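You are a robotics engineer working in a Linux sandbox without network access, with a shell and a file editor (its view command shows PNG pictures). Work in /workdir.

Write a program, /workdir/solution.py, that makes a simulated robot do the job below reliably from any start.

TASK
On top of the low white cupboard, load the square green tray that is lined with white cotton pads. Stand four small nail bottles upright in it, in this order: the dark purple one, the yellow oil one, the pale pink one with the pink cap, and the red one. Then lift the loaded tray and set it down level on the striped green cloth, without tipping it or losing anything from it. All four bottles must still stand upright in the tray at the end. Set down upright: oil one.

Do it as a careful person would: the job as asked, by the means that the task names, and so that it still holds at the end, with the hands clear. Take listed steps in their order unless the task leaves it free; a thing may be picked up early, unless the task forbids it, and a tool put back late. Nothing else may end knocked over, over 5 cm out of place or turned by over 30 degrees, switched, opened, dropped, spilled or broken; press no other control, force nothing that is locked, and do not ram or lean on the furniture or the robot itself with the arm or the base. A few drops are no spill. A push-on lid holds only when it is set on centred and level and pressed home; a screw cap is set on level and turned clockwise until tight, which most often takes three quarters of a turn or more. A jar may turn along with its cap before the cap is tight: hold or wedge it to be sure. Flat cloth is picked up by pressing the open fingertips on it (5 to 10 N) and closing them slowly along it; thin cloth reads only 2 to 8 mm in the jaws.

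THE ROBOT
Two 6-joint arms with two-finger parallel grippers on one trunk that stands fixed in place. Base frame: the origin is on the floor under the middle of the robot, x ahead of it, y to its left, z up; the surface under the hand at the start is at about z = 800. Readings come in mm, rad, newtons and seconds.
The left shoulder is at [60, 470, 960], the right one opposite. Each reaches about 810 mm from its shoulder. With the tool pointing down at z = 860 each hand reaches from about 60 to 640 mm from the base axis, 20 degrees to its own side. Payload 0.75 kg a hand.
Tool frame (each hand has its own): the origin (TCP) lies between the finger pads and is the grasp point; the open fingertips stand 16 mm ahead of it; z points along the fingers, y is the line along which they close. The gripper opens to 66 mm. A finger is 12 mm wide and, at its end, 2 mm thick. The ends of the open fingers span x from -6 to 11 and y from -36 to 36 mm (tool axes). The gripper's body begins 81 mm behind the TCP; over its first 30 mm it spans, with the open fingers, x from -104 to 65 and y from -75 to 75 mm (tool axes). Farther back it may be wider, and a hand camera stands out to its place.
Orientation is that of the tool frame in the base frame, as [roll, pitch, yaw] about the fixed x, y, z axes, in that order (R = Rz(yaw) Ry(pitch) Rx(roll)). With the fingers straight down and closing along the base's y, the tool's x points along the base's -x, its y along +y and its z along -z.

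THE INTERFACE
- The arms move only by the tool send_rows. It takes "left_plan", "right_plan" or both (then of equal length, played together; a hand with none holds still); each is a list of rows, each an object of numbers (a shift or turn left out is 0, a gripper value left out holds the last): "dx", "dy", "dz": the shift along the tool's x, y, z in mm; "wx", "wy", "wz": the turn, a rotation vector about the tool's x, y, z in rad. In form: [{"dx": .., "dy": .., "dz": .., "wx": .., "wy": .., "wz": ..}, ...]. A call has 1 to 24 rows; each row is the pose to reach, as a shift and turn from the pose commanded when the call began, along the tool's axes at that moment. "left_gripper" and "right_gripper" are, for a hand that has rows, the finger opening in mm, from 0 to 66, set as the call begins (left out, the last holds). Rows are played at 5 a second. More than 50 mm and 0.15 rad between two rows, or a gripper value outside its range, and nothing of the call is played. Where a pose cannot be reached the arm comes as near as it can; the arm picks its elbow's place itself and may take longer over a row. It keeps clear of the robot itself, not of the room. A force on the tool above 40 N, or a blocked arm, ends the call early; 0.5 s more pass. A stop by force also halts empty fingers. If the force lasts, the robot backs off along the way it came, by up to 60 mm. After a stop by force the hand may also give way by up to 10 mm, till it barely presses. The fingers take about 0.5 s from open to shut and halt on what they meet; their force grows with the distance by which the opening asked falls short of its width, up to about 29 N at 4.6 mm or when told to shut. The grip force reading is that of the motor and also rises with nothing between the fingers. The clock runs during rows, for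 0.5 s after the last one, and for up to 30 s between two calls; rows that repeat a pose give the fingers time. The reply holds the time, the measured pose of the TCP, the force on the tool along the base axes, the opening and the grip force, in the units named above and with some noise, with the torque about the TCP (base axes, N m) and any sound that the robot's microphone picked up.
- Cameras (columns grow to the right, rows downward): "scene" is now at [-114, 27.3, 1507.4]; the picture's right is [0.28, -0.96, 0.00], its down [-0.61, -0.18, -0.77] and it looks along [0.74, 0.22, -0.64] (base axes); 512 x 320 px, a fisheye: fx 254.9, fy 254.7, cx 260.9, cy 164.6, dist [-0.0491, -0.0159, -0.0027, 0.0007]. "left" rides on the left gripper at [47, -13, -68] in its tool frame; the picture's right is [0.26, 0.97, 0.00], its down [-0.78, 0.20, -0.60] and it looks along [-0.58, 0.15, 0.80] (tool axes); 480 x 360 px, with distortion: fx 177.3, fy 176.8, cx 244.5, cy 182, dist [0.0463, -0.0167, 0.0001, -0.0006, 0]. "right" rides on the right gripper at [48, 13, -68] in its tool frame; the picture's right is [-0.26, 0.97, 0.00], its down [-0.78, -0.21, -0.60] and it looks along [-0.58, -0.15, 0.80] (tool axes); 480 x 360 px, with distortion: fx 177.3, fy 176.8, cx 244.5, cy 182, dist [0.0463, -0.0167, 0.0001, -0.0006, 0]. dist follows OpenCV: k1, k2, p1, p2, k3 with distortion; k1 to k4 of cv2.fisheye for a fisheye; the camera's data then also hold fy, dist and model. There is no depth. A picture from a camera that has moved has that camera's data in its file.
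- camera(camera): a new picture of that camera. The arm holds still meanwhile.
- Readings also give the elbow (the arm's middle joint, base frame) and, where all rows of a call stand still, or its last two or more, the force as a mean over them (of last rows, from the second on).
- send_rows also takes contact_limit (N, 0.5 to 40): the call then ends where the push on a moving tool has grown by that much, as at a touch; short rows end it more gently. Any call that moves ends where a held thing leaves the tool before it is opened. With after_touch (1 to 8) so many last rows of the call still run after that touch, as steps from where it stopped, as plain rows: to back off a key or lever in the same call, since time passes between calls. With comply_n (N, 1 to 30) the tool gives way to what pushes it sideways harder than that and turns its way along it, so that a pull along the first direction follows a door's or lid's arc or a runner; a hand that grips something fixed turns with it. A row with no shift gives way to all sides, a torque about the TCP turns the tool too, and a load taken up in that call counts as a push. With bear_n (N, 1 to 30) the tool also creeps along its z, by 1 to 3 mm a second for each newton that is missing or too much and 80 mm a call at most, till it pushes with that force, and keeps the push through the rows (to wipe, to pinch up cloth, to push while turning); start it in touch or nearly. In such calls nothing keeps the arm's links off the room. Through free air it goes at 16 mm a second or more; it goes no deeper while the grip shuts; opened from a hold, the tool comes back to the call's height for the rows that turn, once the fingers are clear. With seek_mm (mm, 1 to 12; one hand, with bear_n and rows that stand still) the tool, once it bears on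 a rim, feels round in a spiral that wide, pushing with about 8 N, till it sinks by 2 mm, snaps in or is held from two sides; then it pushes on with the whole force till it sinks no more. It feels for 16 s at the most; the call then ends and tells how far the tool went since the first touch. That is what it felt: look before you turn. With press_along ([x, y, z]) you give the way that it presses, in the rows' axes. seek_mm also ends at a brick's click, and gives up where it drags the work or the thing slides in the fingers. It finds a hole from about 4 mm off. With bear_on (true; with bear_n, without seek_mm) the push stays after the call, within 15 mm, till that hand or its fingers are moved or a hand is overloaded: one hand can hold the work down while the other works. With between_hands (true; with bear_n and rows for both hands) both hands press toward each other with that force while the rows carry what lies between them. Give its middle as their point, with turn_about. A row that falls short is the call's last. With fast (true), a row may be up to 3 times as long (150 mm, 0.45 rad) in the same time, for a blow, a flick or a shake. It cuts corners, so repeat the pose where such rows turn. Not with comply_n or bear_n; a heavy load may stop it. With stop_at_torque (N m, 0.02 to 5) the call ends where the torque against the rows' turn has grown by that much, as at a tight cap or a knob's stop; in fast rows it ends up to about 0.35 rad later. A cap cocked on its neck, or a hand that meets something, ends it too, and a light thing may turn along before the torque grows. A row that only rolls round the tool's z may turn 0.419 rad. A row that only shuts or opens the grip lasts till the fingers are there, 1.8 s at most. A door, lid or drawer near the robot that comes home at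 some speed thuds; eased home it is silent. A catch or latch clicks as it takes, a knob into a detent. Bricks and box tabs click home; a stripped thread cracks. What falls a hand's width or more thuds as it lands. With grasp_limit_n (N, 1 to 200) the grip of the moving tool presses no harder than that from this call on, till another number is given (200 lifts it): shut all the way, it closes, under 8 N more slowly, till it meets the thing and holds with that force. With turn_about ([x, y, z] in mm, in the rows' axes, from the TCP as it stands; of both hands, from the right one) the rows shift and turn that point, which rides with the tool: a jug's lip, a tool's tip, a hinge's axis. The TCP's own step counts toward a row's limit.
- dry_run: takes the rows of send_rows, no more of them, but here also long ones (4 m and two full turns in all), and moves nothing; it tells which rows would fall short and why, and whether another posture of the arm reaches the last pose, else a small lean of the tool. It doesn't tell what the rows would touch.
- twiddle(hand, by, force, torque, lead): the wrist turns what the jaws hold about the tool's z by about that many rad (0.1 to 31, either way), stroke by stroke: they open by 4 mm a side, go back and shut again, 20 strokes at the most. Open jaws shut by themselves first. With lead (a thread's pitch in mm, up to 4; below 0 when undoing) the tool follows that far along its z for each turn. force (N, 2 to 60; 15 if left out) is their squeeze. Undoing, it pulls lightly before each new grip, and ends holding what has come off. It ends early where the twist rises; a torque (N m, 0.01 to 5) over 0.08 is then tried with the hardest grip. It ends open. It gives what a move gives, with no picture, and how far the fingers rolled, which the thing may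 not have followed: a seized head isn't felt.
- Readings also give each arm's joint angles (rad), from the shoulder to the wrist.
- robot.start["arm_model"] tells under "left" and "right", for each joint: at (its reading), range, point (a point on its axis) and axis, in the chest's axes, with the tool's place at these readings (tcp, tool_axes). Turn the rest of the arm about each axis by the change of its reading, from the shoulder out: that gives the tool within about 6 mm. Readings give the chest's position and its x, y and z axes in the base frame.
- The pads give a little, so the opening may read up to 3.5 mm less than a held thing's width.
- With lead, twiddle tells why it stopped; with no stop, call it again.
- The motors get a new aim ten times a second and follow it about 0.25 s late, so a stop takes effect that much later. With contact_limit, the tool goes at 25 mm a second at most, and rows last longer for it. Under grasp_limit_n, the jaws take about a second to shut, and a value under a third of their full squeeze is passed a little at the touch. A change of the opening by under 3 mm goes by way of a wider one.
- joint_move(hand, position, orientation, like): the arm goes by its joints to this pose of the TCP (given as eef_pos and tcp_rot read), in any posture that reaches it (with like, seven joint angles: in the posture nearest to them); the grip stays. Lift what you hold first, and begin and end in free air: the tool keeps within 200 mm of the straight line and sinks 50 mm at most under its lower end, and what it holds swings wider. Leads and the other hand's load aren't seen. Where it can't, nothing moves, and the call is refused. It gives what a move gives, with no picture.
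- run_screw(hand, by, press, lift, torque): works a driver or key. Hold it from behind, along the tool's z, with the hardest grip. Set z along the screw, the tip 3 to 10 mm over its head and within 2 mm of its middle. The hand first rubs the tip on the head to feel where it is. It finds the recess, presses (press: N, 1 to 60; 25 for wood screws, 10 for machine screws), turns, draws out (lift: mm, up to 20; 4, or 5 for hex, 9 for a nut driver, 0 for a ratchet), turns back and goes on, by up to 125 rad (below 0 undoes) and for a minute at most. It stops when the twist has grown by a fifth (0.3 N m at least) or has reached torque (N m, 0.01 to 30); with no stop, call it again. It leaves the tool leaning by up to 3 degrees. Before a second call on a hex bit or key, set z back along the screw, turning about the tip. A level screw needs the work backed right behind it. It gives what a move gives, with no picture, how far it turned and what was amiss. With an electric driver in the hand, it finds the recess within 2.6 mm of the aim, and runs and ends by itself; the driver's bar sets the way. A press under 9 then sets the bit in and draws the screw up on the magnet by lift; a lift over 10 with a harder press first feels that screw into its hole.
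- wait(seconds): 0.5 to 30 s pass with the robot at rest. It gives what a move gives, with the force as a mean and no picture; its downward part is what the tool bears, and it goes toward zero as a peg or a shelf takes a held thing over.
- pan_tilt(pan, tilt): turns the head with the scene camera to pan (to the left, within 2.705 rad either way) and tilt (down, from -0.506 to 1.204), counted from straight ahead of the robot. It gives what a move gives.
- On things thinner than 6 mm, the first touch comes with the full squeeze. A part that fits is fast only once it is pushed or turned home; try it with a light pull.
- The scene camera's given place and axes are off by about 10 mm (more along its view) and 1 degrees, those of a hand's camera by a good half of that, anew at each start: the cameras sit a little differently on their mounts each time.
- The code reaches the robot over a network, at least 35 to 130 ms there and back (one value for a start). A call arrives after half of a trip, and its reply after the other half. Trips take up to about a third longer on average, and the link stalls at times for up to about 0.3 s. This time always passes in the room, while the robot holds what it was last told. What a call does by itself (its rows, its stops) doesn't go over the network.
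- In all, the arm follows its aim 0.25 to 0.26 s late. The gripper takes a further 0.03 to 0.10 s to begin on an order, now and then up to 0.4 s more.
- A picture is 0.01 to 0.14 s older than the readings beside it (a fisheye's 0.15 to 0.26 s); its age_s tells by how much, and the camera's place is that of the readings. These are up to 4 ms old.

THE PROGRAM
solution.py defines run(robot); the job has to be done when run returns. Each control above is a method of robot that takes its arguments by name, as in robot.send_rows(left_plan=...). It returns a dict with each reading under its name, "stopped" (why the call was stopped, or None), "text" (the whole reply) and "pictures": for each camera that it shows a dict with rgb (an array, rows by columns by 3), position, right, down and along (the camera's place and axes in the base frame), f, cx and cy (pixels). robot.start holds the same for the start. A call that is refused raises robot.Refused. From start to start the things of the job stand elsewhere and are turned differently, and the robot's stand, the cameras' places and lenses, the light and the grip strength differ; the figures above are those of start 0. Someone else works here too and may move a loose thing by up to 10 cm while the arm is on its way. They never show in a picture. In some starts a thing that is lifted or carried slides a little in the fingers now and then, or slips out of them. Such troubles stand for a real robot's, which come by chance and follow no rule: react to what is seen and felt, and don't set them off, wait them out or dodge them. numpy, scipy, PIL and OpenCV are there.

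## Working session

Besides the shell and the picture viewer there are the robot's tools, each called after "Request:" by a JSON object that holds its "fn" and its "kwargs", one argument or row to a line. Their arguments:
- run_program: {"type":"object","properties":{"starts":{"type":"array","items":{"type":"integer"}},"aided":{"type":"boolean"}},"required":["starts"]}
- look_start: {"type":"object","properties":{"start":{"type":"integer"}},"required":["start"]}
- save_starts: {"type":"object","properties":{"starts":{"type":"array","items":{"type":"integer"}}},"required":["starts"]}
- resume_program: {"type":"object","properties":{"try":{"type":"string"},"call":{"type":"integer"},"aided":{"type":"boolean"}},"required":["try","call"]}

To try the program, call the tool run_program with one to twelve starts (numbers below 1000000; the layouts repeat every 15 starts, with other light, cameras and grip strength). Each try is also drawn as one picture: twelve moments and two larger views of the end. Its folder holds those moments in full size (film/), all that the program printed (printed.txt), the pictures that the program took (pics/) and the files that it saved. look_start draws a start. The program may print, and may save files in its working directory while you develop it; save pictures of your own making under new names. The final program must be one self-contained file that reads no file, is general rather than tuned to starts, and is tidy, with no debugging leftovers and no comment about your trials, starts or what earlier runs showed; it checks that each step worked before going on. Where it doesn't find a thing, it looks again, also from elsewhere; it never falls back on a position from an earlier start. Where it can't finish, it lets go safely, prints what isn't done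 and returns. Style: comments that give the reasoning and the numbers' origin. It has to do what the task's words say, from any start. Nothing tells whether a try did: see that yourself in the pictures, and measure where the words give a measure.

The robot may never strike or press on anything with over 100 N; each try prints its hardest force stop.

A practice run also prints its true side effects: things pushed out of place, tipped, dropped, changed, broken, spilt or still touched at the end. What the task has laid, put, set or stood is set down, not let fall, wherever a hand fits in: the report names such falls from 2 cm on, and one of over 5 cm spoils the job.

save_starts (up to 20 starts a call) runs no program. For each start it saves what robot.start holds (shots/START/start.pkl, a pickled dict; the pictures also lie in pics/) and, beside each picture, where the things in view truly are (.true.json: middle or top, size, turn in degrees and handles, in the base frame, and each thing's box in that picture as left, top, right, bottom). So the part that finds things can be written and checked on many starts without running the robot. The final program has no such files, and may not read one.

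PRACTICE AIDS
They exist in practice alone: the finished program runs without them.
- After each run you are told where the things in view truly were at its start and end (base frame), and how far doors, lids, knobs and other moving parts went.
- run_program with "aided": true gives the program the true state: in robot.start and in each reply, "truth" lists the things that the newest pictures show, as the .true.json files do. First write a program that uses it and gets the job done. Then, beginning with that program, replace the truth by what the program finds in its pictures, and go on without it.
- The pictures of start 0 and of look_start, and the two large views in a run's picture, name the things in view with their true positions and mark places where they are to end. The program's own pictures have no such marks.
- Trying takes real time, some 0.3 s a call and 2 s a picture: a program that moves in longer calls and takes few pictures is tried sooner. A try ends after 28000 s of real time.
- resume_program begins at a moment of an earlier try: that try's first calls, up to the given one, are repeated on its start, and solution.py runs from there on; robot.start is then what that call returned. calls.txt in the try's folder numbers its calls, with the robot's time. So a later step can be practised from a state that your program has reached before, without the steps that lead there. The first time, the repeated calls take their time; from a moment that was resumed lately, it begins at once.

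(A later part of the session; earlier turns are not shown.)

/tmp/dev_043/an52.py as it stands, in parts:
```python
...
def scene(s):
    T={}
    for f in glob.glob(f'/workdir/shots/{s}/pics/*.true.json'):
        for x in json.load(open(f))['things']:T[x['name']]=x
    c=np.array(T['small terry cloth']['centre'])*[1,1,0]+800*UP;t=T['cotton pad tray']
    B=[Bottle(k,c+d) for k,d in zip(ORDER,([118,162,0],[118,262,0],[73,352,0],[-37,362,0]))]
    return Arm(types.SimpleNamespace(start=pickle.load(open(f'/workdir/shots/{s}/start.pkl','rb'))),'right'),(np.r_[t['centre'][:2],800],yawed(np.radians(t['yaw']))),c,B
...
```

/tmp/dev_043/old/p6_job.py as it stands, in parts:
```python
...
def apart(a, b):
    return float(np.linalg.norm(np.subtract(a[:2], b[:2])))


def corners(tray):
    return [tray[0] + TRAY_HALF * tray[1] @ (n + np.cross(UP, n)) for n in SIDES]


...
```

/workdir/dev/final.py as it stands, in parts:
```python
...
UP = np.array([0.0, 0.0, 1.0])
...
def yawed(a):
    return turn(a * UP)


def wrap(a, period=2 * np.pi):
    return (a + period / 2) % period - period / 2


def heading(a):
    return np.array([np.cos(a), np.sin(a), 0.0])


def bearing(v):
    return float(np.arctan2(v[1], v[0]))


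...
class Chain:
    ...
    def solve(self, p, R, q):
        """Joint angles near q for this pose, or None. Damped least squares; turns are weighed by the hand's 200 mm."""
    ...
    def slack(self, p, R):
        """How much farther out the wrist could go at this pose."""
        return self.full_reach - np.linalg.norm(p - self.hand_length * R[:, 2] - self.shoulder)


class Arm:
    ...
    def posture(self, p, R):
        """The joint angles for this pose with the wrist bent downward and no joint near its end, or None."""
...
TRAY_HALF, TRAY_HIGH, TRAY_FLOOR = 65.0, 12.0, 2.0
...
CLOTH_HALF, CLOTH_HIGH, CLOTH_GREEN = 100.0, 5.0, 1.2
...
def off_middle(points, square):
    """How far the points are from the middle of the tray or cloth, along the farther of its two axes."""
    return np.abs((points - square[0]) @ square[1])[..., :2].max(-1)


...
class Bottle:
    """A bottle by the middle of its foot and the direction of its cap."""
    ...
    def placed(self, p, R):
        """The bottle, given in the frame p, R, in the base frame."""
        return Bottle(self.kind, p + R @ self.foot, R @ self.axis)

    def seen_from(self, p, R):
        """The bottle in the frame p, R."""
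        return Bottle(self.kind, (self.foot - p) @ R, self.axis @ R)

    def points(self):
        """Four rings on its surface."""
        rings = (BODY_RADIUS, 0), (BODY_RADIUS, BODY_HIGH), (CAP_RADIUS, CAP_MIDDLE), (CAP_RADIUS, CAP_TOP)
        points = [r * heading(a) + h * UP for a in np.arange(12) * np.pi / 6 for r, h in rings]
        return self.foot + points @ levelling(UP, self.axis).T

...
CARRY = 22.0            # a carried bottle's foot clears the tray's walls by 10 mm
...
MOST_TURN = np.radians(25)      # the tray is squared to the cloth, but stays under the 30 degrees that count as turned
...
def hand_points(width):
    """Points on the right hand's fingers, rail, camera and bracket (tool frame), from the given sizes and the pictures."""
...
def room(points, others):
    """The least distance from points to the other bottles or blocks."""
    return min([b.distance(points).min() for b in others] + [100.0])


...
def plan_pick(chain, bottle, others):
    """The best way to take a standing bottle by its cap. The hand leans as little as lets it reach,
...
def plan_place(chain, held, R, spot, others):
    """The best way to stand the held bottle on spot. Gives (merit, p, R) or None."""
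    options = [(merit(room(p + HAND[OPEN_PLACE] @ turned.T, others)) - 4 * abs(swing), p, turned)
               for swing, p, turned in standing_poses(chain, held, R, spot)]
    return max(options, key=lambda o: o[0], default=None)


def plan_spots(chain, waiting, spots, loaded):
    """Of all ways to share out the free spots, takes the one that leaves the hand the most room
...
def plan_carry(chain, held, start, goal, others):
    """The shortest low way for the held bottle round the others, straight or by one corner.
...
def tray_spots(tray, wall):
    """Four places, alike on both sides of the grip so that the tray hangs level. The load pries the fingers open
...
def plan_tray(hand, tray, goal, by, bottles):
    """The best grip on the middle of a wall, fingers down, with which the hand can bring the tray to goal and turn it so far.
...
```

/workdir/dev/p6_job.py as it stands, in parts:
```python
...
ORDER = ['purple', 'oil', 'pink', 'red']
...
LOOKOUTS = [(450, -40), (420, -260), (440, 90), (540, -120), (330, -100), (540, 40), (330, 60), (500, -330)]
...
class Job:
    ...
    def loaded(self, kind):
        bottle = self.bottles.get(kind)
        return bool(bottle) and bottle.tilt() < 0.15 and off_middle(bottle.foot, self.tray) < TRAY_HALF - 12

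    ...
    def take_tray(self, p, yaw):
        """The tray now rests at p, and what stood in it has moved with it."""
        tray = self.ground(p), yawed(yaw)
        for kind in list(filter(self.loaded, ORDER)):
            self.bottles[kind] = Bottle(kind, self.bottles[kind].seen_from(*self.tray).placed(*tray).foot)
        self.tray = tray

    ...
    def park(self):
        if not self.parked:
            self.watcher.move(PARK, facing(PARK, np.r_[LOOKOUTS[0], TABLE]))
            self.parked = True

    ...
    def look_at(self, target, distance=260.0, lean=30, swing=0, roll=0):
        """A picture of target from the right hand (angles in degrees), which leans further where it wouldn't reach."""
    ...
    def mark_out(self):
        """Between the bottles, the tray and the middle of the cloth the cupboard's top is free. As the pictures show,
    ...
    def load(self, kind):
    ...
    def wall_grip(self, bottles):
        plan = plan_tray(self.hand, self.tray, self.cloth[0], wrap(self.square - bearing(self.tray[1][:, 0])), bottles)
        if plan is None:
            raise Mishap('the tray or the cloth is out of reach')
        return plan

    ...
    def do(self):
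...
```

View /workdir/runs/047_start22022/film.png

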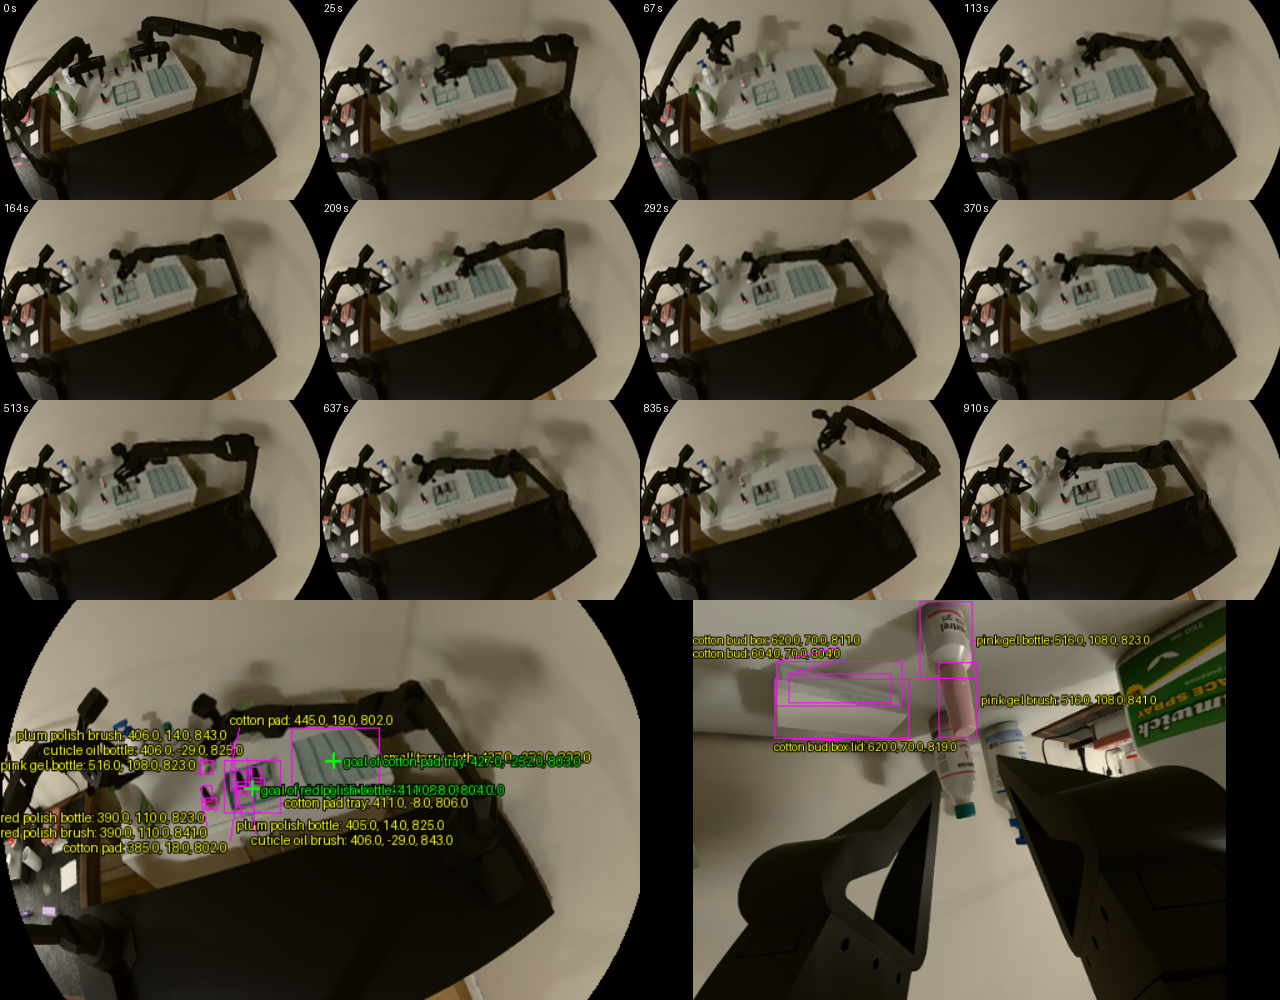

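```bash
cd /workdir/dev; cat > an58.py <<'E'
"""joint angles along the planned carries"""
from an52 import *
def one(s,verbose=False):
    hand,tray,c,B=scene(s);yaw=bearing(tray[1][:,0]);by=np.clip(wrap(np.radians(-2)-yaw,np.pi/2),-MOST_TURN,MOST_TURN)
    wall,p,R=plan_tray(hand,tray,c,by,[]);spots=tray_spots(tray,wall);placed=[];out=[]
    for k,b in enumerate(B):
        spot=plan_spots(hand.chain,B[k:],spots,placed);spots=[x for x in spots if x is not spot];others=placed+B[k+1:]
        _,p,R=plan_pick(hand.chain,b,others);held=b.seen_from(p,R);_,p1,R1=plan_place(hand.chain,held,R,spot,others)
        way=plan_carry(hand.chain,held,(p+CARRY*UP,R),(p1+20*UP,R1),others)
        q=hand.posture(p,R);qs=[q]
        if q is not None:
          for pose in way or []:
            q=hand.chain.solve(*pose,q)
            qs.append(q)
            if q is None:break
        e=hand.posture(p1,R1)
        out.append('%2d %-6s spot %s lean %2.0f swing %3.0f pick %s end %s %s'%(s,b.kind,spot[:2],np.degrees(np.arccos(-R[2,2])),np.degrees(wrap(bearing(np.cross(R1[:,1],UP))-bearing(spot-hand.chain.shoulder))),None if qs[0] is None else np.degrees(qs[0]).round(),None if qs[-1] is None else np.degrees(qs[-1]).round(),'' if e is not None else 'NO POSTURE'))
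        placed.append(Bottle(b.kind,spot))
    return out
if __name__=='__main__':
    with Pool() as P:
        for o in P.map(one,range(15)):print('\n'.join(o))
E
python3 an58.py
```

```text
 0 purple spot [357.9 -17. ] lean 18 swing   0 pick [38. 48. 54. -0. 59. -0.] end [57. 31. 82. -0. 50. -0.] 
 0 oil    spot [383.9 -83.7] lean 34 swing   0 pick [45. 53. 49. -0. 43. -0.] end [ 50.  18. 109.  -0.  20.  -0.] 
 0 pink   spot [389.2 -41. ] lean 44 swing  30 pick [52. 57. 45. -0. 33. -0.] end [ 43.  25. 101.  60.  31. -87.] 
 0 red    spot [347.7 -99.4] lean 28 swing   0 pick [60. 54. 46. -0. 52. -0.] end [ 52.  14. 112.  -0.  26.  -0.] 
 1 purple spot [408.1  37.3] lean 18 swing   0 pick [38. 48. 54. -0. 60. -0.] end [56. 47. 53. -0. 63. -0.] 
 1 oil    spot [429.5 -31.1] lean 34 swing   0 pick [45. 53. 49. -0. 43. -0.] end [50. 29. 90.  0. 27. -0.] 
 1 pink   spot [437.7  11.2] lean 46 swing  30 pick [ 49.  57.  46.  20.  33. -28.] end [ 43.  37.  82.  53.  34. -77.] 
 1 red    spot [392.3 -44.2] lean 30 swing   0 pick [ 58.  53.  49.   9.  50. -18.] end [52. 25. 95.  0. 30. -0.] 
 2 purple spot [405.5  13.5] lean 18 swing   0 pick [38. 48. 54.  0. 60. -0.] end [54. 41. 63.  0. 58. -0.] 
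 2 oil    spot [405.5 -29.5] lean 34 swing   0 pick [45. 53. 49.  0. 43. -0.] end [52. 27. 94.  0. 25. -0.] 
 2 pink   spot [371.5 -49.5] lean 46 swing   0 pick [ 49.  57.  46.  20.  33. -28.] end [ 53.  19. 113.   0.   1.  -0.] NO POSTURE
 2 red    spot [371.5  33.5] lean 28 swing -45 pick [60. 54. 46.  0. 52. -0.] end [ 66.  41.  66. -26.  58.  63.] 
 3 purple spot [397.9 -11.8] lean 18 swing   0 pick [38. 48. 54.  0. 60. -0.] end [54. 36. 72.  0. 54. -0.] 
 3 oil    spot [407.4 -82.8] lean 34 swing   0 pick [45. 53. 49.  0. 44. -0.] end [ 48.  20. 104.   0.  21.  -0.] 
 3 pink   spot [423.2 -46.6] lean 44 swing  15 pick [52. 58. 45.  0. 33. -0.] end [ 44.  25. 102.  52.  18. -66.] 
 3 red    spot [358.7 -15.6] lean 28 swing   0 pick [60. 54. 46.  0. 52. -0.] end [57. 26. 92.  0. 33. -0.] 
 4 purple spot [ 314.1 -102.1] lean 18 swing   0 pick [41. 39. 71.  0. 52. -0.] end [ 55.  15. 108.   0.  39.  -0.] 
 4 oil    spot [348.8 -83.3] lean 24 swing -30 pick [48. 52. 49.  0. 55. -0.] end [ 59.  20. 101. -21.  41.  50.] 
 4 pink   spot [317.  -19.1] lean 36 swing -30 pick [56. 54. 48.  0. 42. -0.] end [ 69.  23. 101. -42.  33.  69.] 
 4 red    spot [350.3 -40.3] lean 22 swing  45 pick [64. 52. 47.  0. 59. -0.] end [ 50.  29.  86.  21.  53. -63.] 
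 5 purple spot [450.  -36.5] lean 18 swing   0 pick [38. 48. 54.  0. 60. -0.] end [48. 39. 67.  0. 56. -0.] 
 5 oil    spot [459.1 -74.9] lean 34 swing  15 pick [ 42.  54.  48.  11.  46. -20.] end [ 41.  28.  92.  21.  29. -35.] 
 5 pink   spot [379.8 -50.6] lean 44 swing   0 pick [52. 57. 45.  0. 33. -0.] end [ 53.  20. 111.   0.   5.  -0.] NO POSTURE
 5 red    spot [408.8 -24. ] lean 28 swing -15 pick [60. 54. 46.  0. 52. -0.] end [ 55.  31.  85. -13.  39.  26.] 
 6 purple spot [409.9  -4.7] lean 18 swing   0 pick [38. 48. 54.  0. 60. -0.] end [53. 39. 68.  0. 56. -0.] 
 6 oil    spot [417.8 -75.9] lean 34 swing   0 pick [45. 53. 49.  0. 43. -0.] end [ 48.  22. 101.   0.  22.  -0.] 
 6 pink   spot [434. -36.] lean 44 swing  15 pick [52. 57. 45.  0. 33. -0.] end [ 44.  27.  98.  48.  19. -61.] 
 6 red    spot [378.8 -81.7] lean 28 swing   0 pick [60. 54. 46.  0. 52. -0.] end [ 51.  20. 103.   0.  29.  -0.] 
 7 purple spot [459.4 -56.4] lean 18 swing   0 pick [32. 52. 47. -0. 63. -0.] end [46. 37. 70. -0. 55. -0.] 
 7 oil    spot [ 471.4 -127. ] lean 34 swing   0 pick [39. 55. 47. -0. 45. -0.] end [ 40.  23. 100.  -0.  23.  -0.] 
 7 pink   spot [485.9 -90.3] lean 44 swing  30 pick [47. 56. 49. -0. 32. -0.] end [ 33.  30.  93.  55.  32. -80.] 
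 7 red    spot [420.3 -61.6] lean 24 swing   0 pick [54. 53. 46. -0. 57. -0.] end [49. 28. 88. -0. 40. -0.] 
 8 purple spot [426.3 -36.5] lean 18 swing   0 pick [38. 48. 54. -0. 60. -0.] end [50. 36. 73. -0. 53. -0.] 
 8 oil    spot [433.5 -75.3] lean 34 swing   0 pick [45. 53. 49. -0. 43. -0.] end [47. 24. 98. -0. 24. -0.] 
 8 pink   spot [355.5 -46.9] lean 44 swing   0 pick [52. 57. 45. -0. 33. -0.] end [ 55.  18. 114.  -0.   4.   0.] NO POSTURE
 8 red    spot [385.9 -21.8] lean 28 swing -15 pick [60. 54. 46. -0. 52. -0.] end [ 57.  29.  88. -14.  37.  27.] 
 9 purple spot [352.8 -49.8] lean 18 swing   0 pick [37. 33. 82. -0. 47. -0.] end [55. 25. 91. -0. 46. -0.] 
 9 oil    spot [ 337.5 -119.8] lean 18 swing   0 pick [45. 47. 57. -0. 58. -0.] end [ 52.  15. 108.  -0.  39.  -0.] 
 9 pink   spot [364.6 -91.2] lean 24 swing   0 pick [53. 52. 48. -0. 56. -0.] end [ 51.  18. 104.  -0.  34.  -0.] 
 9 red    spot [314.6 -40. ] lean 18 swing -30 pick [62. 44. 62. -0. 56. -0.] end [ 63.  25.  92. -13.  49.  41.] 
10 purple spot [404.   -7.2] lean 18 swing   0 pick [38. 48. 54.  0. 60. -0.] end [53. 37. 70.  0. 55. -0.] 
10 oil    spot [424.2 -75.9] lean 34 swing   0 pick [45. 53. 49.  0. 44. -0.] end [ 47.  23. 100.   0.  23.  -0.] 
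10 pink   spot [433.1 -33.8] lean 44 swing  30 pick [52. 57. 45.  0. 33. -0.] end [ 40.  31.  92.  54.  33. -80.] 
10 red    spot [386.7 -88.4] lean 28 swing   0 pick [60. 54. 46.  0. 52. -0.] end [ 49.  20. 103.   0.  29.  -0.] 
11 purple spot [397.2 -32.8] lean 18 swing   0 pick [38. 48. 54. -0. 60. -0.] end [52. 33. 78. -0. 51. -0.] 
11 oil    spot [ 395.8 -115.8] lean 34 swing   0 pick [45. 53. 49. -0. 44. -0.] end [ 47.  16. 112.  -0.  18.  -0.] 
11 pink   spot [430.1 -96.4] lean 44 swing -15 pick [52. 58. 45. -0. 33. -0.] end [ 51.  21. 110. -62.  16.  76.] 
11 red    spot [430.9 -53.4] lean 28 swing  45 pick [60. 54. 46. -0. 52. -0.] end [ 41.  34.  78.  28.  53. -67.] 
12 purple spot [342.9 -63. ] lean 18 swing   0 pick [41. 39. 71.  0. 52. -0.] end [55. 23. 95.  0. 44. -0.] 
12 oil    spot [368.9   3.7] lean 24 swing   0 pick [48. 52. 49.  0. 55. -0.] end [57. 32. 81.  0. 43. -0.] 
12 pink   spot [374.2 -39. ] lean 36 swing -15 pick [56. 54. 48.  0. 42. -0.] end [ 58.  23. 102. -28.  24.  42.] 
12 red    spot [332.7  19.4] lean 22 swing -45 pick [64. 52. 47.  0. 59. -0.] end [ 67.  37.  72. -20.  58.  59.] 
13 purple spot [318.  -67.9] lean 18 swing   0 pick [41. 39. 71. -0. 52. -0.] end [ 57.  20. 100.  -0.  42.  -0.] 
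13 oil    spot [351.3 -46.7] lean 24 swing -15 pick [48. 52. 49. -0. 55. -0.] end [ 58.  23.  96. -11.  39.  25.] 
13 pink   spot [315.1  15.1] lean 36 swing   0 pick [56. 54. 48. -0. 42. -0.] end [62. 24. 99. -0. 21. -0.] 
13 red    spot [349.8  -3.7] lean 22 swing  45 pick [64. 52. 47. -0. 59. -0.] end [ 52.  34.  76.  20.  57. -60.] 
14 purple spot [ 325.5 -128.7] lean 18 swing   0 pick [33. 28. 91.  0. 43. -0.] end [ 52.  12. 111.  -0.  38.  -0.] 
14 oil    spot [ 347.2 -161.6] lean 18 swing  45 pick [41. 39. 71.  0. 52. -0.] end [ 41.  14. 109.  19.  47. -63.] 
14 pink   spot [ 390.2 -159.4] lean 18 swing -30 pick [50. 47. 57.  0. 58. -0.] end [ 48.  17. 104. -14.  45.  43.] 
14 red    spot [ 408.4 -124.4] lean 18 swing  15 pick [60. 35. 79.  0. 48. -0.] end [ 43.  22.  96.   7.  45. -22.] 
```

```bash
cd /workdir; for d in runs/029_* runs/043_* runs/047_*; do echo "$d: $(grep -v 'four bottles stand' $d/printed.txt | cut -c1-110 | head -4 | tr '\n' '|')"; done; cat dev/events.py | head -30; cat dev/edit.py; cat dev/build.py
```

```text
runs/029_start1001: 
runs/029_start10010: A step failed: the right arm was stopped: stopped in row 1 (right hand): the held thing left the tool; the com|A step failed: the fallen red bottle cannot be got at.|A step failed: the fallen red bottle cannot be got at.|A step failed: the fallen purple bottle cannot be got at.|
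runs/029_start2002: A step failed: the pink bottle has slipped out.|A step failed: the tray sags in the fingers.|
runs/029_start3003: 
runs/029_start4004: 
runs/029_start5005: 
runs/029_start6006: 
runs/029_start7007: A step failed: the tray sags in the fingers.|
runs/029_start8008: 
runs/029_start9009: A step failed: the right arm was stopped: stopped in row 10 (right hand): the held thing left the tool; the co|A step failed: the right arm was stopped: stopped in row 10 (right hand): the held thing left the tool; the co|
runs/043_start12012: 
runs/043_start13013: 
runs/043_start14014: 
runs/043_start15015: A step failed: the oil bottle has slid to the end of its cap.|
runs/043_start17017: 
runs/043_start18018: A step failed: the right arm was stopped: stopped in row 10 (right hand): the held thing left the tool; the co|A step failed: the red bottle is not to be seen.|A step failed: the red bottle is not to be seen.|A step failed: the red bottle is not to be seen.|
runs/043_start19019: 
runs/043_start20020: A step failed: the tray sags in the fingers.|
runs/047_start21021: 
runs/047_start22022: A step failed: the right arm cannot reach [377. -53. 881.].|A step failed: the right arm cannot reach [376. -52. 888.].|A step failed: the right arm cannot reach [375. -52. 888.].|A step failed: the right arm cannot reach [376. -51. 890.].|
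runs/047_start23023: A step failed: the oil bottle has slid to the end of its cap.|A step failed: the red bottle has slid to the end of its cap.|
runs/047_start24024: 
runs/047_start25025: 
runs/047_start26026: 
runs/047_start27027: 
runs/047_start28028: 
runs/047_start29029: 
runs/047_start30030: 
runs/047_start31031: 
"""short digest of runs: mishaps, moves of things that aren't held, slides"""
import pickle,sys,glob,re,numpy as np
N={'plum polish bottle':'plum','cuticle oil bottle':'oil','pink gel bottle':'pink','red polish bottle':'red','cotton pad tray':'tray','small terry cloth':'cloth'}
for d in sorted(sum([glob.glob(f'/workdir/runs/{a}*') for a in sys.argv[1:]],[]),key=lambda d:(d.split('/')[-1][:3],int(d.split('start')[1]))):
    st,L=pickle.load(open(d+'/log.pkl','rb'));last={};out=[];w=66;heldsince=-1
    for i,(n,a,r) in enumerate([(0,0,st)]+L):
        w=r.get('right_grip_width',w)
        if w<25:heldsince=i
        t=r.get('truth') or []
        for x in (t['things'] if isinstance(t,dict) else t):
            k=N.get(x['name'])
            if not k:continue
            c=np.array(x['centre'])
            if k in last:
                j,c0=last[k];m=np.linalg.norm(c-c0)
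                if m>3.5 and heldsince<j:out.append(f'{k} moved {np.round(c-c0).astype(int).tolist()} @{j}-{i}')
            last[k]=i,c
    tr=open(d+'/trace.txt').read();prev=None
    for l in tr.split('\n'):
        m=re.match(r'(\d+) \S+ (pick|in_hand) (\w+) tool \((.*?)\) err \((.*?)\) tilt (\S+) true \((.*?)\) tilt (\d+)',l)
        if m:
            t=np.array(eval(m[4]))
            if m[2]=='in_hand' and (np.linalg.norm(t-prev)>3.5 or int(m[8])>3):out.append(f'slide {m[3]} @{m[1]} {np.round(t-prev).tolist()} tilt {m[6]}/{m[8]} z{eval(m[7])[2]-800:.0f}')
            prev=t
        if 'MISHAP' in l or 'Error' in l:out.append(l[:130])
    tips=re.findall(r'pinch tip \(.*?,.*?,(.*?)\)',tr);tilts=re.findall(r'tray_in_hand .*? tilt (\d+)',tr)
    print(d.split('/')[-1],re.findall('RESULT (.*)',tr),len(L),'tip',*tips,'tilts',*tilts,'|','; '.join(out))
def sub(f,*pairs):
    s=open(f).read()
    for a,b in pairs:
        if isinstance(a,tuple):
            i=s.index(a[0]);j=s.index(a[1],i) if a[1] else len(s);s=s[:i]+b+s[j:]
        else:
            assert a in s,(f,a);s=s.replace(a,b)
    open(f,'w').write(s)
import re
parts=[open(f'/workdir/dev/{n}.py').read() for n in('p1_geom','p2_arm','p3_view','p4_find','p5_plan','p6_job')]
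s='\n\n\n'.join(p.split('#--\n',1)[-1].strip('\n') for p in parts)+'\n'
open('/workdir/solution.py','w').write(s);open('/workdir/dev/final.py','w').write(s)
L=s.split('\n');print(len(L),'lines; longest',max(map(len,L)),[i+1 for i,l in enumerate(L) if len(l)>130])
```

```bash
cd /workdir/dev; cat p3_view.py | sed -n 1,140p; grep -n "class Pinch" -A45 p3_view.py p4_find.py
```

```text
from p2_arm import *
#--
# ---------------------------------------------------------------- The hands' cameras

# A finger in the tool frame, with y counted from its inner face, as measured in the hand camera's pictures:
# the corners of its outline round the tip, and its sections at six heights.
FINGER = np.array([[15.6, 16.2, -15.0], [10.4, 0.0, 16.0], [0.0, 0.0, 16.0], [-14.5, 3.9, -25.0]])
FINGER_SECTIONS = [(16, (0, 10.4), (0, 2)), (-15, (-12, 16.5), (3, 17.5)), (-27, (-18, 18), (4, 22)),
                   (-42, (-26, 27), (5, 27)), (-55, (-25, 27), (6, 30)), (-70, (-21, 21), (7, 29))]
FINGER_HULL = np.array([[[x, y, z] for x in xs for y in ys] for z, xs, ys in FINGER_SECTIONS], float)
FINGER_END = np.array([5.2, 0.0, 16.0])     # the middle between the fingers' ends
# A hand camera is given as off by a good half of 10 mm and 1 degree.
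MOUNT_SPREAD = np.array([7.0, 7.0, 7.0, 0.01, 0.01, 0.01])
# The hand is given as off by 2 to 6 degrees; this shares them out over the joints. The forearm's roll has the most play.
OFFSET_SPREAD = np.radians([1.5, 1.0, 1.0, 3.0, 1.2, 1.5])


def sample(image, uv):
    if image.ndim == 3:
        return np.stack([sample(image[..., k], uv) for k in range(3)], -1)
    return map_coordinates(image, [uv[..., 1], uv[..., 0]], order=1, mode='nearest')


def normals(uv, ahead):
    """Unit vectors across the picture's lines from uv to ahead."""
    t = unit(ahead - uv)
    return np.stack([t[..., 1], -t[..., 0]], -1)


def fingers(points, width):
    """Points of one finger, placed on both at this opening."""
    one = points + [0, width / 2, 0]
    return one, one * [1, -1, 1]


def camera_axes(picture):
    return Rotation.from_matrix(np.c_[picture['right'], picture['down'], picture['along']]).as_matrix()


def balanced(rgb):
    """The picture scaled so that white is 1, 1, 1. The commonest tint of its brightest third is taken for the cupboard's."""
    soft = cv2.GaussianBlur(rgb, (0, 0), 2)[::3, ::3].reshape(-1, 3)
    light = soft.mean(1)
    bright = light >= np.percentile(light, 65)
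    tint = soft[bright] / (light[bright, None] + 1e-3)
    white = np.median(tint, 0)
    for _ in range(3):
        near = np.linalg.norm(tint - white, axis=1) < 0.05
        white = np.median(tint[near], 0) if near.sum() > 20 else white
    return (rgb / (white * np.median(light[bright]) + 1e-3)).astype(np.float32)


class View:
    """A picture from a hand's camera, with the place from which it was truly taken."""

    def __init__(self, picture, hand):
        self.picture, self.hand, self.q, self.width = picture, hand, hand.q.copy(), hand.width
        self.rgb = balanced(picture['rgb'].astype(np.float32))
        self.size = np.array(self.rgb.shape[1::-1])
        self.light = cv2.GaussianBlur(self.rgb.mean(2), (0, 0), 0.7)
        # How much each pixel is like a cap, from 0 to 1. Black: dark in red, but not the tray's dark green.
        # Pink: a little redder than green, but neither brown (lacking blue) nor the polish's red (lacking green).
        r, g, b = np.moveaxis(cv2.GaussianBlur(self.rgb, (0, 0), 0.6), -1, 0)
        self.black = np.clip(1 - np.maximum(r, 2 * g - r) / 0.7, 0, 1)
        self.pink = np.clip(np.minimum(r - g, 0.28 + 2 * (b - g)) / (r + g + 0.2), 0, 0.2) / 0.16 \
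            * np.clip(4 * g / (r + 0.01) - 1, 0, 1)
        # The arm may have crept since its last readings; the camera's given place tells the joint angles of the moment.
        R = camera_axes(picture) @ hand.mount_R.T
        q = hand.chain.solve(np.array(picture['position']) - R @ hand.mount_p, R, hand.q)
        if q is not None:
            self.q = q
        self.update()

    def update(self):
        """Takes the camera's place, and the part of the picture that the fingers leave free, from the calibration."""
        self.place, self.axes = self.hand.camera(self.q)
        free = np.ones(self.light.shape, np.uint8)
        for finger in fingers(FINGER_HULL, self.width):
            uv = np.clip(self.tool_pixels(finger), -3000, 3000).astype(np.int32)
            for k in range(len(uv) - 1):
                cv2.fillConvexPoly(free, cv2.convexHull(uv[k:k + 2].reshape(-1, 2)), 0)
        self.free = cv2.erode(free, np.ones((5, 5), np.uint8))

    def lens(self, points):
        """Pixels of points given in the camera's axes."""
        c, d = self.picture, self.picture['dist']
        x, y = np.moveaxis(points[..., :2] / np.maximum(points[..., 2:], 1.0), -1, 0)
        r2 = np.minimum(x * x + y * y, 3.2)     # the picture's corners; beyond them the polynomial folds back
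        k = 1 + r2 * (d[0] + r2 * (d[1] + r2 * d[4]))
        u = x * k + 2 * d[2] * x * y + d[3] * (r2 + 2 * x * x)
        v = y * k + 2 * d[3] * x * y + d[2] * (r2 + 2 * y * y)
        return np.stack([c['f'] * u + c['cx'], c['fy'] * v + c['cy']], -1)

    def pixels(self, points):
        return self.lens((points - self.place) @ self.axes)

    def tool_pixels(self, points, mount=None):
        """Pixels of points given in the tool frame."""
        p, R = self.hand.camera_on_tool(mount)
        return self.lens((points - p) @ R)

    def shows(self, uv):
        """Which pixels lie in the picture and off the fingers."""
        inside = ((uv > 2) & (uv < self.size - 3)).all(-1)
        i = np.clip(np.round(uv), 0, self.size - 1).astype(int)
        return inside & (self.free[i[..., 1], i[..., 0]] > 0)

    def behind(self, points, bottles):
        """Which points the bottles hide."""
        sight = points[:, None] + np.arange(3, 150, 5.0)[:, None] * unit(self.place - points)[:, None]
        return np.any([b.distance(sight).min(1) < 3 for b in bottles] + [np.zeros(len(points), bool)], 0)

    def teal(self, ground):
        """Green less red, and 0 on a ground with this much green over red, whether that is lit or shaded."""
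        return cv2.GaussianBlur(self.rgb[..., 1] - ground * self.rgb[..., 0], (0, 0), 0.6)


def find_edges(image, uv, normal, span, rate):
    """Seeks, within span pixels along each normal, the best place where the image falls.
    rate(before, fall, after) scores the places. Gives the pixels found and their scores."""
    s = np.arange(-span - 3, span + 3.01, 0.25)
    along = normal[:, ::-1] * [1, -1]
    line = uv[:, None] + s[:, None] * normal[:, None]
    profile = np.mean([sample(image, line + k * along[:, None]) for k in (-1, 0, 1)], 0)
    fall = -4 * gaussian_filter1d(profile, 2, axis=1, order=1)
    peak = (np.abs(s) <= span) & (fall >= np.roll(fall, 1, 1)) & (fall >= np.roll(fall, -1, 1))
    score = np.where(peak, rate(np.roll(profile, 10, 1), fall, np.roll(profile, -10, 1)), -1)
    row, i = np.arange(len(uv)), np.clip(score.argmax(1), 1, len(s) - 2)
    a, b, c = fall[row, i - 1], fall[row, i], fall[row, i + 1]
    at = s[i] + 0.25 * np.clip((a - c) / (2 * (a - 2 * b + c) - 1e-9), -1, 1)      # the top of a parabola
    return uv + at[:, None] * normal, score[row, i]


class Hand(Arm):
    """An arm with its camera."""

    def __init__(self, robot, side):
        super().__init__(robot, side)
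        picture, (p, R) = robot.start['pictures'][side], self.pose()
        self.mount_p, self.mount_R = (picture['position'] - p) @ R, R.T @ camera_axes(picture)
p3_view.py:370:class Pinch:
p3_view.py-371-    """The tray as the fingers hold it by a wall. The camera rides with them, so the green cross on the tray's floor
p3_view.py-372-    stays where it is in its pictures unless the tray moves in the fingers."""
p3_view.py-373-
p3_view.py-374-    def __init__(self, view, tray, bottles):
p3_view.py-375-        p, R = view.hand.pose()
p3_view.py-376-        self.p, self.R = (tray[0] - p) @ R, R.T @ tray[1]
p3_view.py-377-        self.width, self.squeeze = view.hand.width, view.hand.squeeze
p3_view.py-378-        s = np.arange(-57, 58, 2.0)
p3_view.py-379-        floor = tray[0] + level_grid(s, s, TRAY_FLOOR).reshape(-1, 3) @ tray[1].T
p3_view.py-380-        self.floor = (floor[view.shows(view.pixels(floor)) & ~view.behind(floor, bottles)] - p) @ R
p3_view.py-381-        enough = len(self.floor) > 100      # a square of 20 mm; with less of the floor in view, no sag is seen
p3_view.py-382-        self.patterns = [self.pattern(view, image, np.zeros(6)) for image in self.images(view) if enough]
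p3_view.py-383-
p3_view.py-384-    @staticmethod
p3_view.py-385-    def images(view):
p3_view.py-386-        """Green against red, as the camera gives them, blurred without the fingers; the coarsest blur spans 10 degrees of sag."""
p3_view.py-387-        r, g, _ = np.moveaxis(cv2.GaussianBlur(view.picture['rgb'].astype(np.float32), (0, 0), 1.5), -1, 0)
p3_view.py-388-        green, free = np.clip((g - r) / (g + r + 10), -0.08, 0.2), view.free.astype(np.float32)
p3_view.py-389-        return [cv2.GaussianBlur(green * free, (0, 0), k) / (cv2.GaussianBlur(free, (0, 0), k) + 1e-3) for k in (12, 6, 3)]
p3_view.py-390-
p3_view.py-391-    def pattern(self, view, image, x):
p3_view.py-392-        """The floor's green, with the tray shifted and turned by x about the fingers' end."""
p3_view.py-393-        green = sample(image, view.tool_pixels(FINGER_END + x[:3] + (self.floor - FINGER_END) @ turn(x[3:]).T))
p3_view.py-394-        return (green - green.mean()) / (green.std() + 1e-6)
p3_view.py-395-
p3_view.py-396-    def sag(self, view):
p3_view.py-397-        """How far the tray has turned about its wall since the fingers shut; that is the way its weight pulls."""
p3_view.py-398-        x, spread = np.zeros(6), np.array([1, 0.2, 1, 0.1, 0.003, 0.003])
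p3_view.py-399-        for image, pattern in zip(self.images(view), self.patterns):
p3_view.py-400-            x = robust_fit(lambda x: self.pattern(view, image, x) - pattern, x, spread, 0.5)
p3_view.py-401-        return abs(x[3])
```

```bash
cd /workdir/dev; mkdir -p v047; cp p[1-6]_*.py v047/; sed -n 140,175p p3_view.py; sed -n 1,75p p4_find.py; nproc
```

```text
        self.mount_p, self.mount_R = (picture['position'] - p) @ R, R.T @ camera_axes(picture)
        self.mount = np.zeros(6)        # the camera's true shift and turn from its given place on the tool
        self.mount_seen = None          # what the fingers' outline says of that, and its weight

    def camera_on_tool(self, mount=None):
        mount = self.mount if mount is None else mount
        return self.mount_p + mount[:3], turn(mount[3:]) @ self.mount_R

    def camera(self, q, offset=None, mount=None):
        p, R = self.chain.pose(q + (self.offset if offset is None else offset))
        place, axes = self.camera_on_tool(mount)
        return p + R @ place, R @ axes

    def look(self):
        return View(self.robot.camera(camera=self.side)['pictures'][self.side], self)


def finger_outline(width):
    """Points on both fingers' outlines (tool frame), and the outline's direction at each."""
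    points, tangents = [], []
    for sign, ends in zip((1, -1), fingers(FINGER, width)):
        for k, part in enumerate((np.linspace(0.1, 0.9, 14), np.linspace(0.3, 0.7, 5), np.linspace(0.1, 0.9, 14))):
            points.append(ends[k] + part[:, None] * (ends[k + 1] - ends[k]))
            tangents.append(np.tile(sign * unit(ends[k + 1] - ends[k]), (len(part), 1)))
    return np.vstack(points), np.vstack(tangents)


def fit_mount(hand, views):
    """Finds where the camera truly sits from the outline of the black fingertips. True if it did."""
    def outward(view, points, tangents, mount):
        uv = view.tool_pixels(points, mount)
        return uv, -normals(uv, view.tool_pixels(points + 0.1 * tangents, mount))

    # First roughly: of all shifts within three times the spread, the one with dark inside the outline and light outside.
    shifts = np.stack(np.meshgrid(*[np.arange(-21, 22, 2.0)] * 3), -1).reshape(-1, 1, 3)
    score = 0
from p3_view import *
#--
# ---------------------------------------------------------------- The bottles

# All four bottles have one shape: a round body, a neck, and a tall cap that tapers (heights over the foot, and radii).
BODY_RADIUS, BODY_HIGH, CAP_RADIUS, CAP_MIDDLE, CAP_TOP = 15.0, 33.0, 9.5, 55.0, 75.0
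CAP_PROFILE = [35.5, 47.0, 73.3, CAP_TOP], [9.3, 9.35, 7.7, 6.8]
CAP_TAPER = 0.125               # by the profile, the cap is so much thinner for each mm up
# The liquids' colours, as the angle of (red less green, blue less green). The fourth bottle is told by its pink cap.
LIQUID_HUE, PINK_HUE = {'purple': 0.65, 'oil': -1.3, 'red': 0.0}, 0.8
FALLEN_TILT = 0.65              # beyond this its weight lies outside its foot
# How far a fit may shift and turn a guess: three lengths and three angles.
STANDING, FALLEN = (15, 15, 1.5, 0.01, 0.01, 0.01), (15, 15, 6, 0.12, 0.12, 0.2)


class Bottle:
    """A bottle by the middle of its foot and the direction of its cap."""

    def __init__(self, kind, foot, axis=UP):
        self.kind, self.foot, self.axis = kind, np.asarray(foot, float), unit(axis)
        self.support = 0.0      # how many edges in the pictures bear it out

    def at(self, height):
        return self.foot + np.multiply.outer(height, self.axis)

    def tilt(self):
        return float(np.arccos(np.clip(self.axis[2], -1, 1)))

    def fallen(self):
        return self.tilt() > FALLEN_TILT

    def rests(self, table):
        """Whether it is neither sunk into the cupboard nor afloat: it may stand in the tray on the cloth, or lie on another."""
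        return -6 < self.points()[:, 2].min() - table < (35 if self.fallen() else 15)

    def varied(self, shift, w=(0, 0, 0)):
        """Shifted, and turned about the middle of the cap."""
        axis = turn(w) @ self.axis
        return Bottle(self.kind, self.at(CAP_MIDDLE) + shift - CAP_MIDDLE * axis, axis)

    def placed(self, p, R):
        """The bottle, given in the frame p, R, in the base frame."""
        return Bottle(self.kind, p + R @ self.foot, R @ self.axis)

    def seen_from(self, p, R):
        """The bottle in the frame p, R."""
        return Bottle(self.kind, (self.foot - p) @ R, self.axis @ R)

    def points(self):
        """Four rings on its surface."""
        rings = (BODY_RADIUS, 0), (BODY_RADIUS, BODY_HIGH), (CAP_RADIUS, CAP_MIDDLE), (CAP_RADIUS, CAP_TOP)
        points = [r * heading(a) + h * UP for a in np.arange(12) * np.pi / 6 for r, h in rings]
        return self.foot + points @ levelling(UP, self.axis).T

    def distance(self, points, parts=((BODY_RADIUS, BODY_HIGH), (CAP_RADIUS, CAP_TOP))):
        """From each point to the bottle, taken as two cylinders; below 0 inside."""
        d = points - self.foot
        h = d @ self.axis
        r = np.sqrt(np.maximum((d * d).sum(-1) - h * h, 0))
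        gaps = [(r - radius, np.maximum(h - high, -h)) for radius, high in parts]
        return np.min([np.hypot(np.maximum(a, 0), np.maximum(b, 0)) + np.minimum(np.maximum(a, b), 0) for a, b in gaps], 0)

    def hides(self, points, eye):
        """Which points of its cap the body hides."""
        sight = points[:, None] + np.arange(2, 40, 3.0)[:, None] * unit(eye - points)[:, None]
        return self.distance(sight, [(BODY_RADIUS, BODY_HIGH)]).min(1) < 0

    def outline(self, eye):
        """Points on the cap's outline as seen from eye, 9 on each side and 5 on each end, and the outward direction at each."""
        side = unit(np.cross(self.axis, eye - self.foot))
        near, high = np.cross(side, self.axis), (eye - self.foot) @ self.axis
        h = np.linspace(38, 71, 9)
        r = np.interp(h, *CAP_PROFILE)[:, None]
        points, outward = [self.at(h) + r * side, self.at(h) - r * side], [np.tile(side, (9, 1)), np.tile(-side, (9, 1))]
        a = np.linspace(-0.8, 0.8, 5)[:, None]
2
```

```bash
cd /workdir/dev; cat > kin.py <<'E'
"""kinematics-only dry run of the whole job with perfect senses; one thing is displaced at some step"""
import sys,os
os.environ['OMP_NUM_THREADS']='1';os.environ['OPENBLAS_NUM_THREADS']='1'
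if os.environ.get('V'):sys.path.insert(0,'/workdir/dev/'+os.environ['V'])
from p6_job import *
import p6_job,pickle,json,glob,types,io,contextlib,time
from multiprocessing import Pool
np.set_printoptions(precision=0,suppress=True,linewidth=200)
def scene(s):
    T={}
    for f in glob.glob(f'/workdir/shots/{s}/pics/*.true.json'):
        for x in json.load(open(f))['things']:T[x['name']]=x
    c=np.array(T['small terry cloth']['centre'])*[1,1,0]+800*UP;t=T['cotton pad tray']
    B=[Bottle(k,c+d) for k,d in zip(ORDER,([118,162,0],[118,262,0],[73,352,0],[-37,362,0]))]
    return pickle.load(open(f'/workdir/shots/{s}/start.pkl','rb')),(np.r_[t['centre'][:2],800],yawed(np.radians(t['yaw']))),c,B
class FakePinch:
    def __init__(self,view,tray,bottles):
        p,R=view.hand.pose();self.p,self.R=(tray[0]-p)@R,R.T@tray[1];self.width,self.squeeze=view.hand.width,view.hand.squeeze
    def sag(self,v):return 0
p6_job.Pinch=FakePinch
p6_job.fit_cap=lambda views,b,*a,**k:(b,list(views)*2)
class Kin(Job):
    def __init__(self,s,rng,what):
        start,tray,c,B=scene(s);super().__init__(types.SimpleNamespace(start=start))
        self.rng,self.what,self.notes=rng,what,[]
        self.tray,self.cloth,self.bottles=tray,(c,yawed(np.radians(-2))),{b.kind:b for b in B}
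        self.worst={'bend':(9,''),'room':(99,''),'step':(0,''),'slack':(999,'')};self.target=None;self.phase='';self.hops=0
        for h in(self.hand,self.watcher):
            h.lag*=0;h.lag_doubt*=0;h.play=lambda aims,grip=None,h=h:self.play(h,aims,grip);h.look=lambda h=h:types.SimpleNamespace(hand=h)
            h.offset=np.zeros(6)
        self.park();self.look_at(LOOKOUTS[1])
        yaw=bearing(self.tray[1][:,0]);self.square=yaw+np.clip(wrap(bearing(self.cloth[1][:,0])-yaw,np.pi/2),-MOST_TURN,MOST_TURN)
        self.wall=self.wall_grip([])[0];self.mark_out();self.ready=True;self.c0=c
    def note(self,k,v,more=False):
        if (v>self.worst[k][0]) if more else (v<self.worst[k][0]):self.worst[k]=(float(v),self.phase)
    def play(self,h,aims,grip):
        if grip is not None:
            h.width=grip;h.squeeze=0
            if grip==0:
                z=h.pose()[0][2];h.width,h.squeeze=((0.3,32) if z<835 else (17,30) if z<885 else (0,25))
        for q in aims:
            if h is self.hand and self.ready:
                p,R=h.chain.pose(q);self.note('bend',q[4]);self.note('step',np.abs(q-h.q).max(),1);self.note('slack',h.chain.slack(p,R))
                if not self.pinch:
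                    pts=hand_points(h.width)
                    if self.held:pts=np.vstack([pts,self.held.points()])
                    self.note('room',room(p+pts@R.T,[b for k,b in self.bottles.items() if k!=self.target]))
            h.q=np.array(q);h.aim=h.q.copy()
    def see_tray(self,v):return True
    def see_cloth(self,v):return True
    def still_there(self,k,v):return True
    def hop(self,*a):self.hops+=1;super().hop(*a)
    def pick(self,k):self.target=k;self.phase='pick '+k;super().pick(k);self.phase='carry '+k
    def set_down(self,*a):self.phase='set '+self.held.kind;super().set_down(*a);self.target=None;self.phase='after'
    def take_wall(self,*a):self.phase='wall';super().take_wall(*a);self.phase='tray'
    def disturb(self):
        thing,when=self.what
        if when!=self.stood:return
        self.what=(None,-1);c=self.c0
        clutter=[c+[193,202,0],c+[193,322,0],c+[193,442,0],c+[-27,562,0]]
        for _ in range(300):
            d=heading(self.rng.uniform(0,7))*self.rng.uniform(40,100)
            free=[b for k,b in self.bottles.items() if not self.loaded(k) and k!=thing]
            if thing=='tray':
                t=(self.tray[0]+d,yawed(self.rng.uniform(-.3,.3))@self.tray[1]);cs=corners(t)
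                ok=all(off_middle(b.foot,t)>TRAY_HALF+20 for b in free) and all(off_middle(x,self.cloth)>CLOTH_HALF and c[0]-175<x[0]<c[0]+165 for x in cs)
                if ok:self.take_tray(t[0],bearing(t[1][:,0]));break
            elif thing=='cloth':
                t=(self.cloth[0]+d,self.cloth[1]);cs=corners(self.tray)
                ok=all(off_middle(b.foot,t)>CLOTH_HALF+20 for b in free) and all(off_middle(x,t)>CLOTH_HALF for x in cs) and abs(d[0])<70 and d[1]>-40
                if ok:self.cloth=t;break
            else:
                f=self.bottles[thing].foot+d
                ok=all(apart(b.foot,f)>45 for b in free) and off_middle(f,self.tray)>TRAY_HALF+20 and all(apart(x,f)>55 for x in clutter) and c[0]-160<f[0]<c[0]+160
                if ok:self.bottles[thing]=Bottle(thing,f);break
        else:d=d*0
        self.notes.append('%s moved %s before step %d'%(thing,d[:2],when))
    def step(self,m):
        if not self.upset:self.disturb()
        super().step(m)
def one(a):
    s,seed,thing=a;rng=np.random.default_rng(seed*100+s);t0=time.process_time()
    what=(None,-1) if thing=='none' else (thing,int(rng.integers(0,5))) if thing in('tray','cloth') else (lambda k:(ORDER[k],k))(int(rng.integers(0,4)))
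    out=io.StringIO()
    with contextlib.redirect_stdout(out):
        j=Kin(s,rng,what);j.do()
    L=out.getvalue().strip().split('\n');ok=L[-1].startswith('The four');w=j.worst
    odd=len(L)>1 or w['bend'][0]<.15 or w['room'][0]<3 or w['step'][0]>.3 or w['slack'][0]<12
    return ok,odd,'%2d/%d %s %s hops %d | bend %.2f %s | room %.1f %s | step %.2f %s | slack %.0f %s | %.0fs %s'%(s,seed,'ok ' if ok else 'BAD',';'.join(j.notes),j.hops,*w['bend'],*w['room'],*w['step'],*w['slack'],time.process_time()-t0,(len(L)-1,L[0][15:90]) if len(L)>1 else '')
if __name__=='__main__':
    thing=sys.argv[1];seeds=eval(sys.argv[2]);every=len(sys.argv)>3
    with Pool(2) as P:R=P.map(one,[(s,k,thing) for k in seeds for s in range(15)],1)
    for ok,odd,t in R:
        if odd or every:print(t)
    print(thing,'ok',sum(r[0] for r in R),'of',len(R),'odd',sum(r[1] for r in R))
E
time python3 kin.py none '[0]' all
```

```text
 0/0 ok   hops 0 | bend 0.28 set oil | room 3.1 set pink | step 0.19 tray | slack 25 carry red | 2s 
 1/0 ok   hops 0 | bend 0.42 set oil | room 1.2 set pink | step 0.19 pick red | slack 16 wall | 2s 
 2/0 BAD  hops 0 | bend 0.02 carry pink | room 9.6 carry pink | step 0.58 set pink | slack 24 set pink | 7s (4, 'the right arm cannot reach [369. -53. 874.].')
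 3/0 ok   hops 0 | bend 0.28 set pink | room 2.1 set pink | step 0.19 tray | slack 24 carry red | 2s 
 4/0 ok   hops 0 | bend 0.54 set pink | room 3.9 tray | step 0.19 tray | slack 26 carry red | 2s 
 5/0 ok   hops 0 | bend 0.03 set pink | room 3.5 set red | step 0.19 tray | slack 24 carry red | 2s 
 6/0 ok   hops 0 | bend 0.29 set pink | room 0.6 set pink | step 0.19 tray | slack 25 carry red | 2s 
 7/0 ok   hops 0 | bend 0.34 set oil | room 1.3 set pink | step 0.18 tray | slack 25 carry red | 2s 
 8/0 ok   hops 0 | bend 0.01 set pink | room 3.9 tray | step 0.19 tray | slack 24 carry red | 2s 
 9/0 ok   hops 0 | bend 0.53 set pink | room 3.9 tray | step 0.19 tray | slack 27 carry pink | 2s 
10/0 ok   hops 0 | bend 0.34 set oil | room 2.4 set pink | step 0.19 pick red | slack 24 carry red | 2s 
11/0 ok   hops 0 | bend 0.25 set oil | room 2.9 set pink | step 0.19 tray | slack 24 carry red | 2s 
12/0 ok   hops 0 | bend 0.37 set pink | room 2.4 set pink | step 0.19 tray | slack 26 carry red | 2s 
13/0 ok   hops 0 | bend 0.31 set pink | room 3.9 tray | step 0.19 tray | slack 26 carry red | 2s 
14/0 ok   hops 0 | bend 0.60 set purple | room 3.9 tray | step 0.20 tray | slack 44 carry pink | 2s 
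none ok 14 of 15 odd 10
real	0m20.802s
user	0m37.182s
sys	0m0.318s
```

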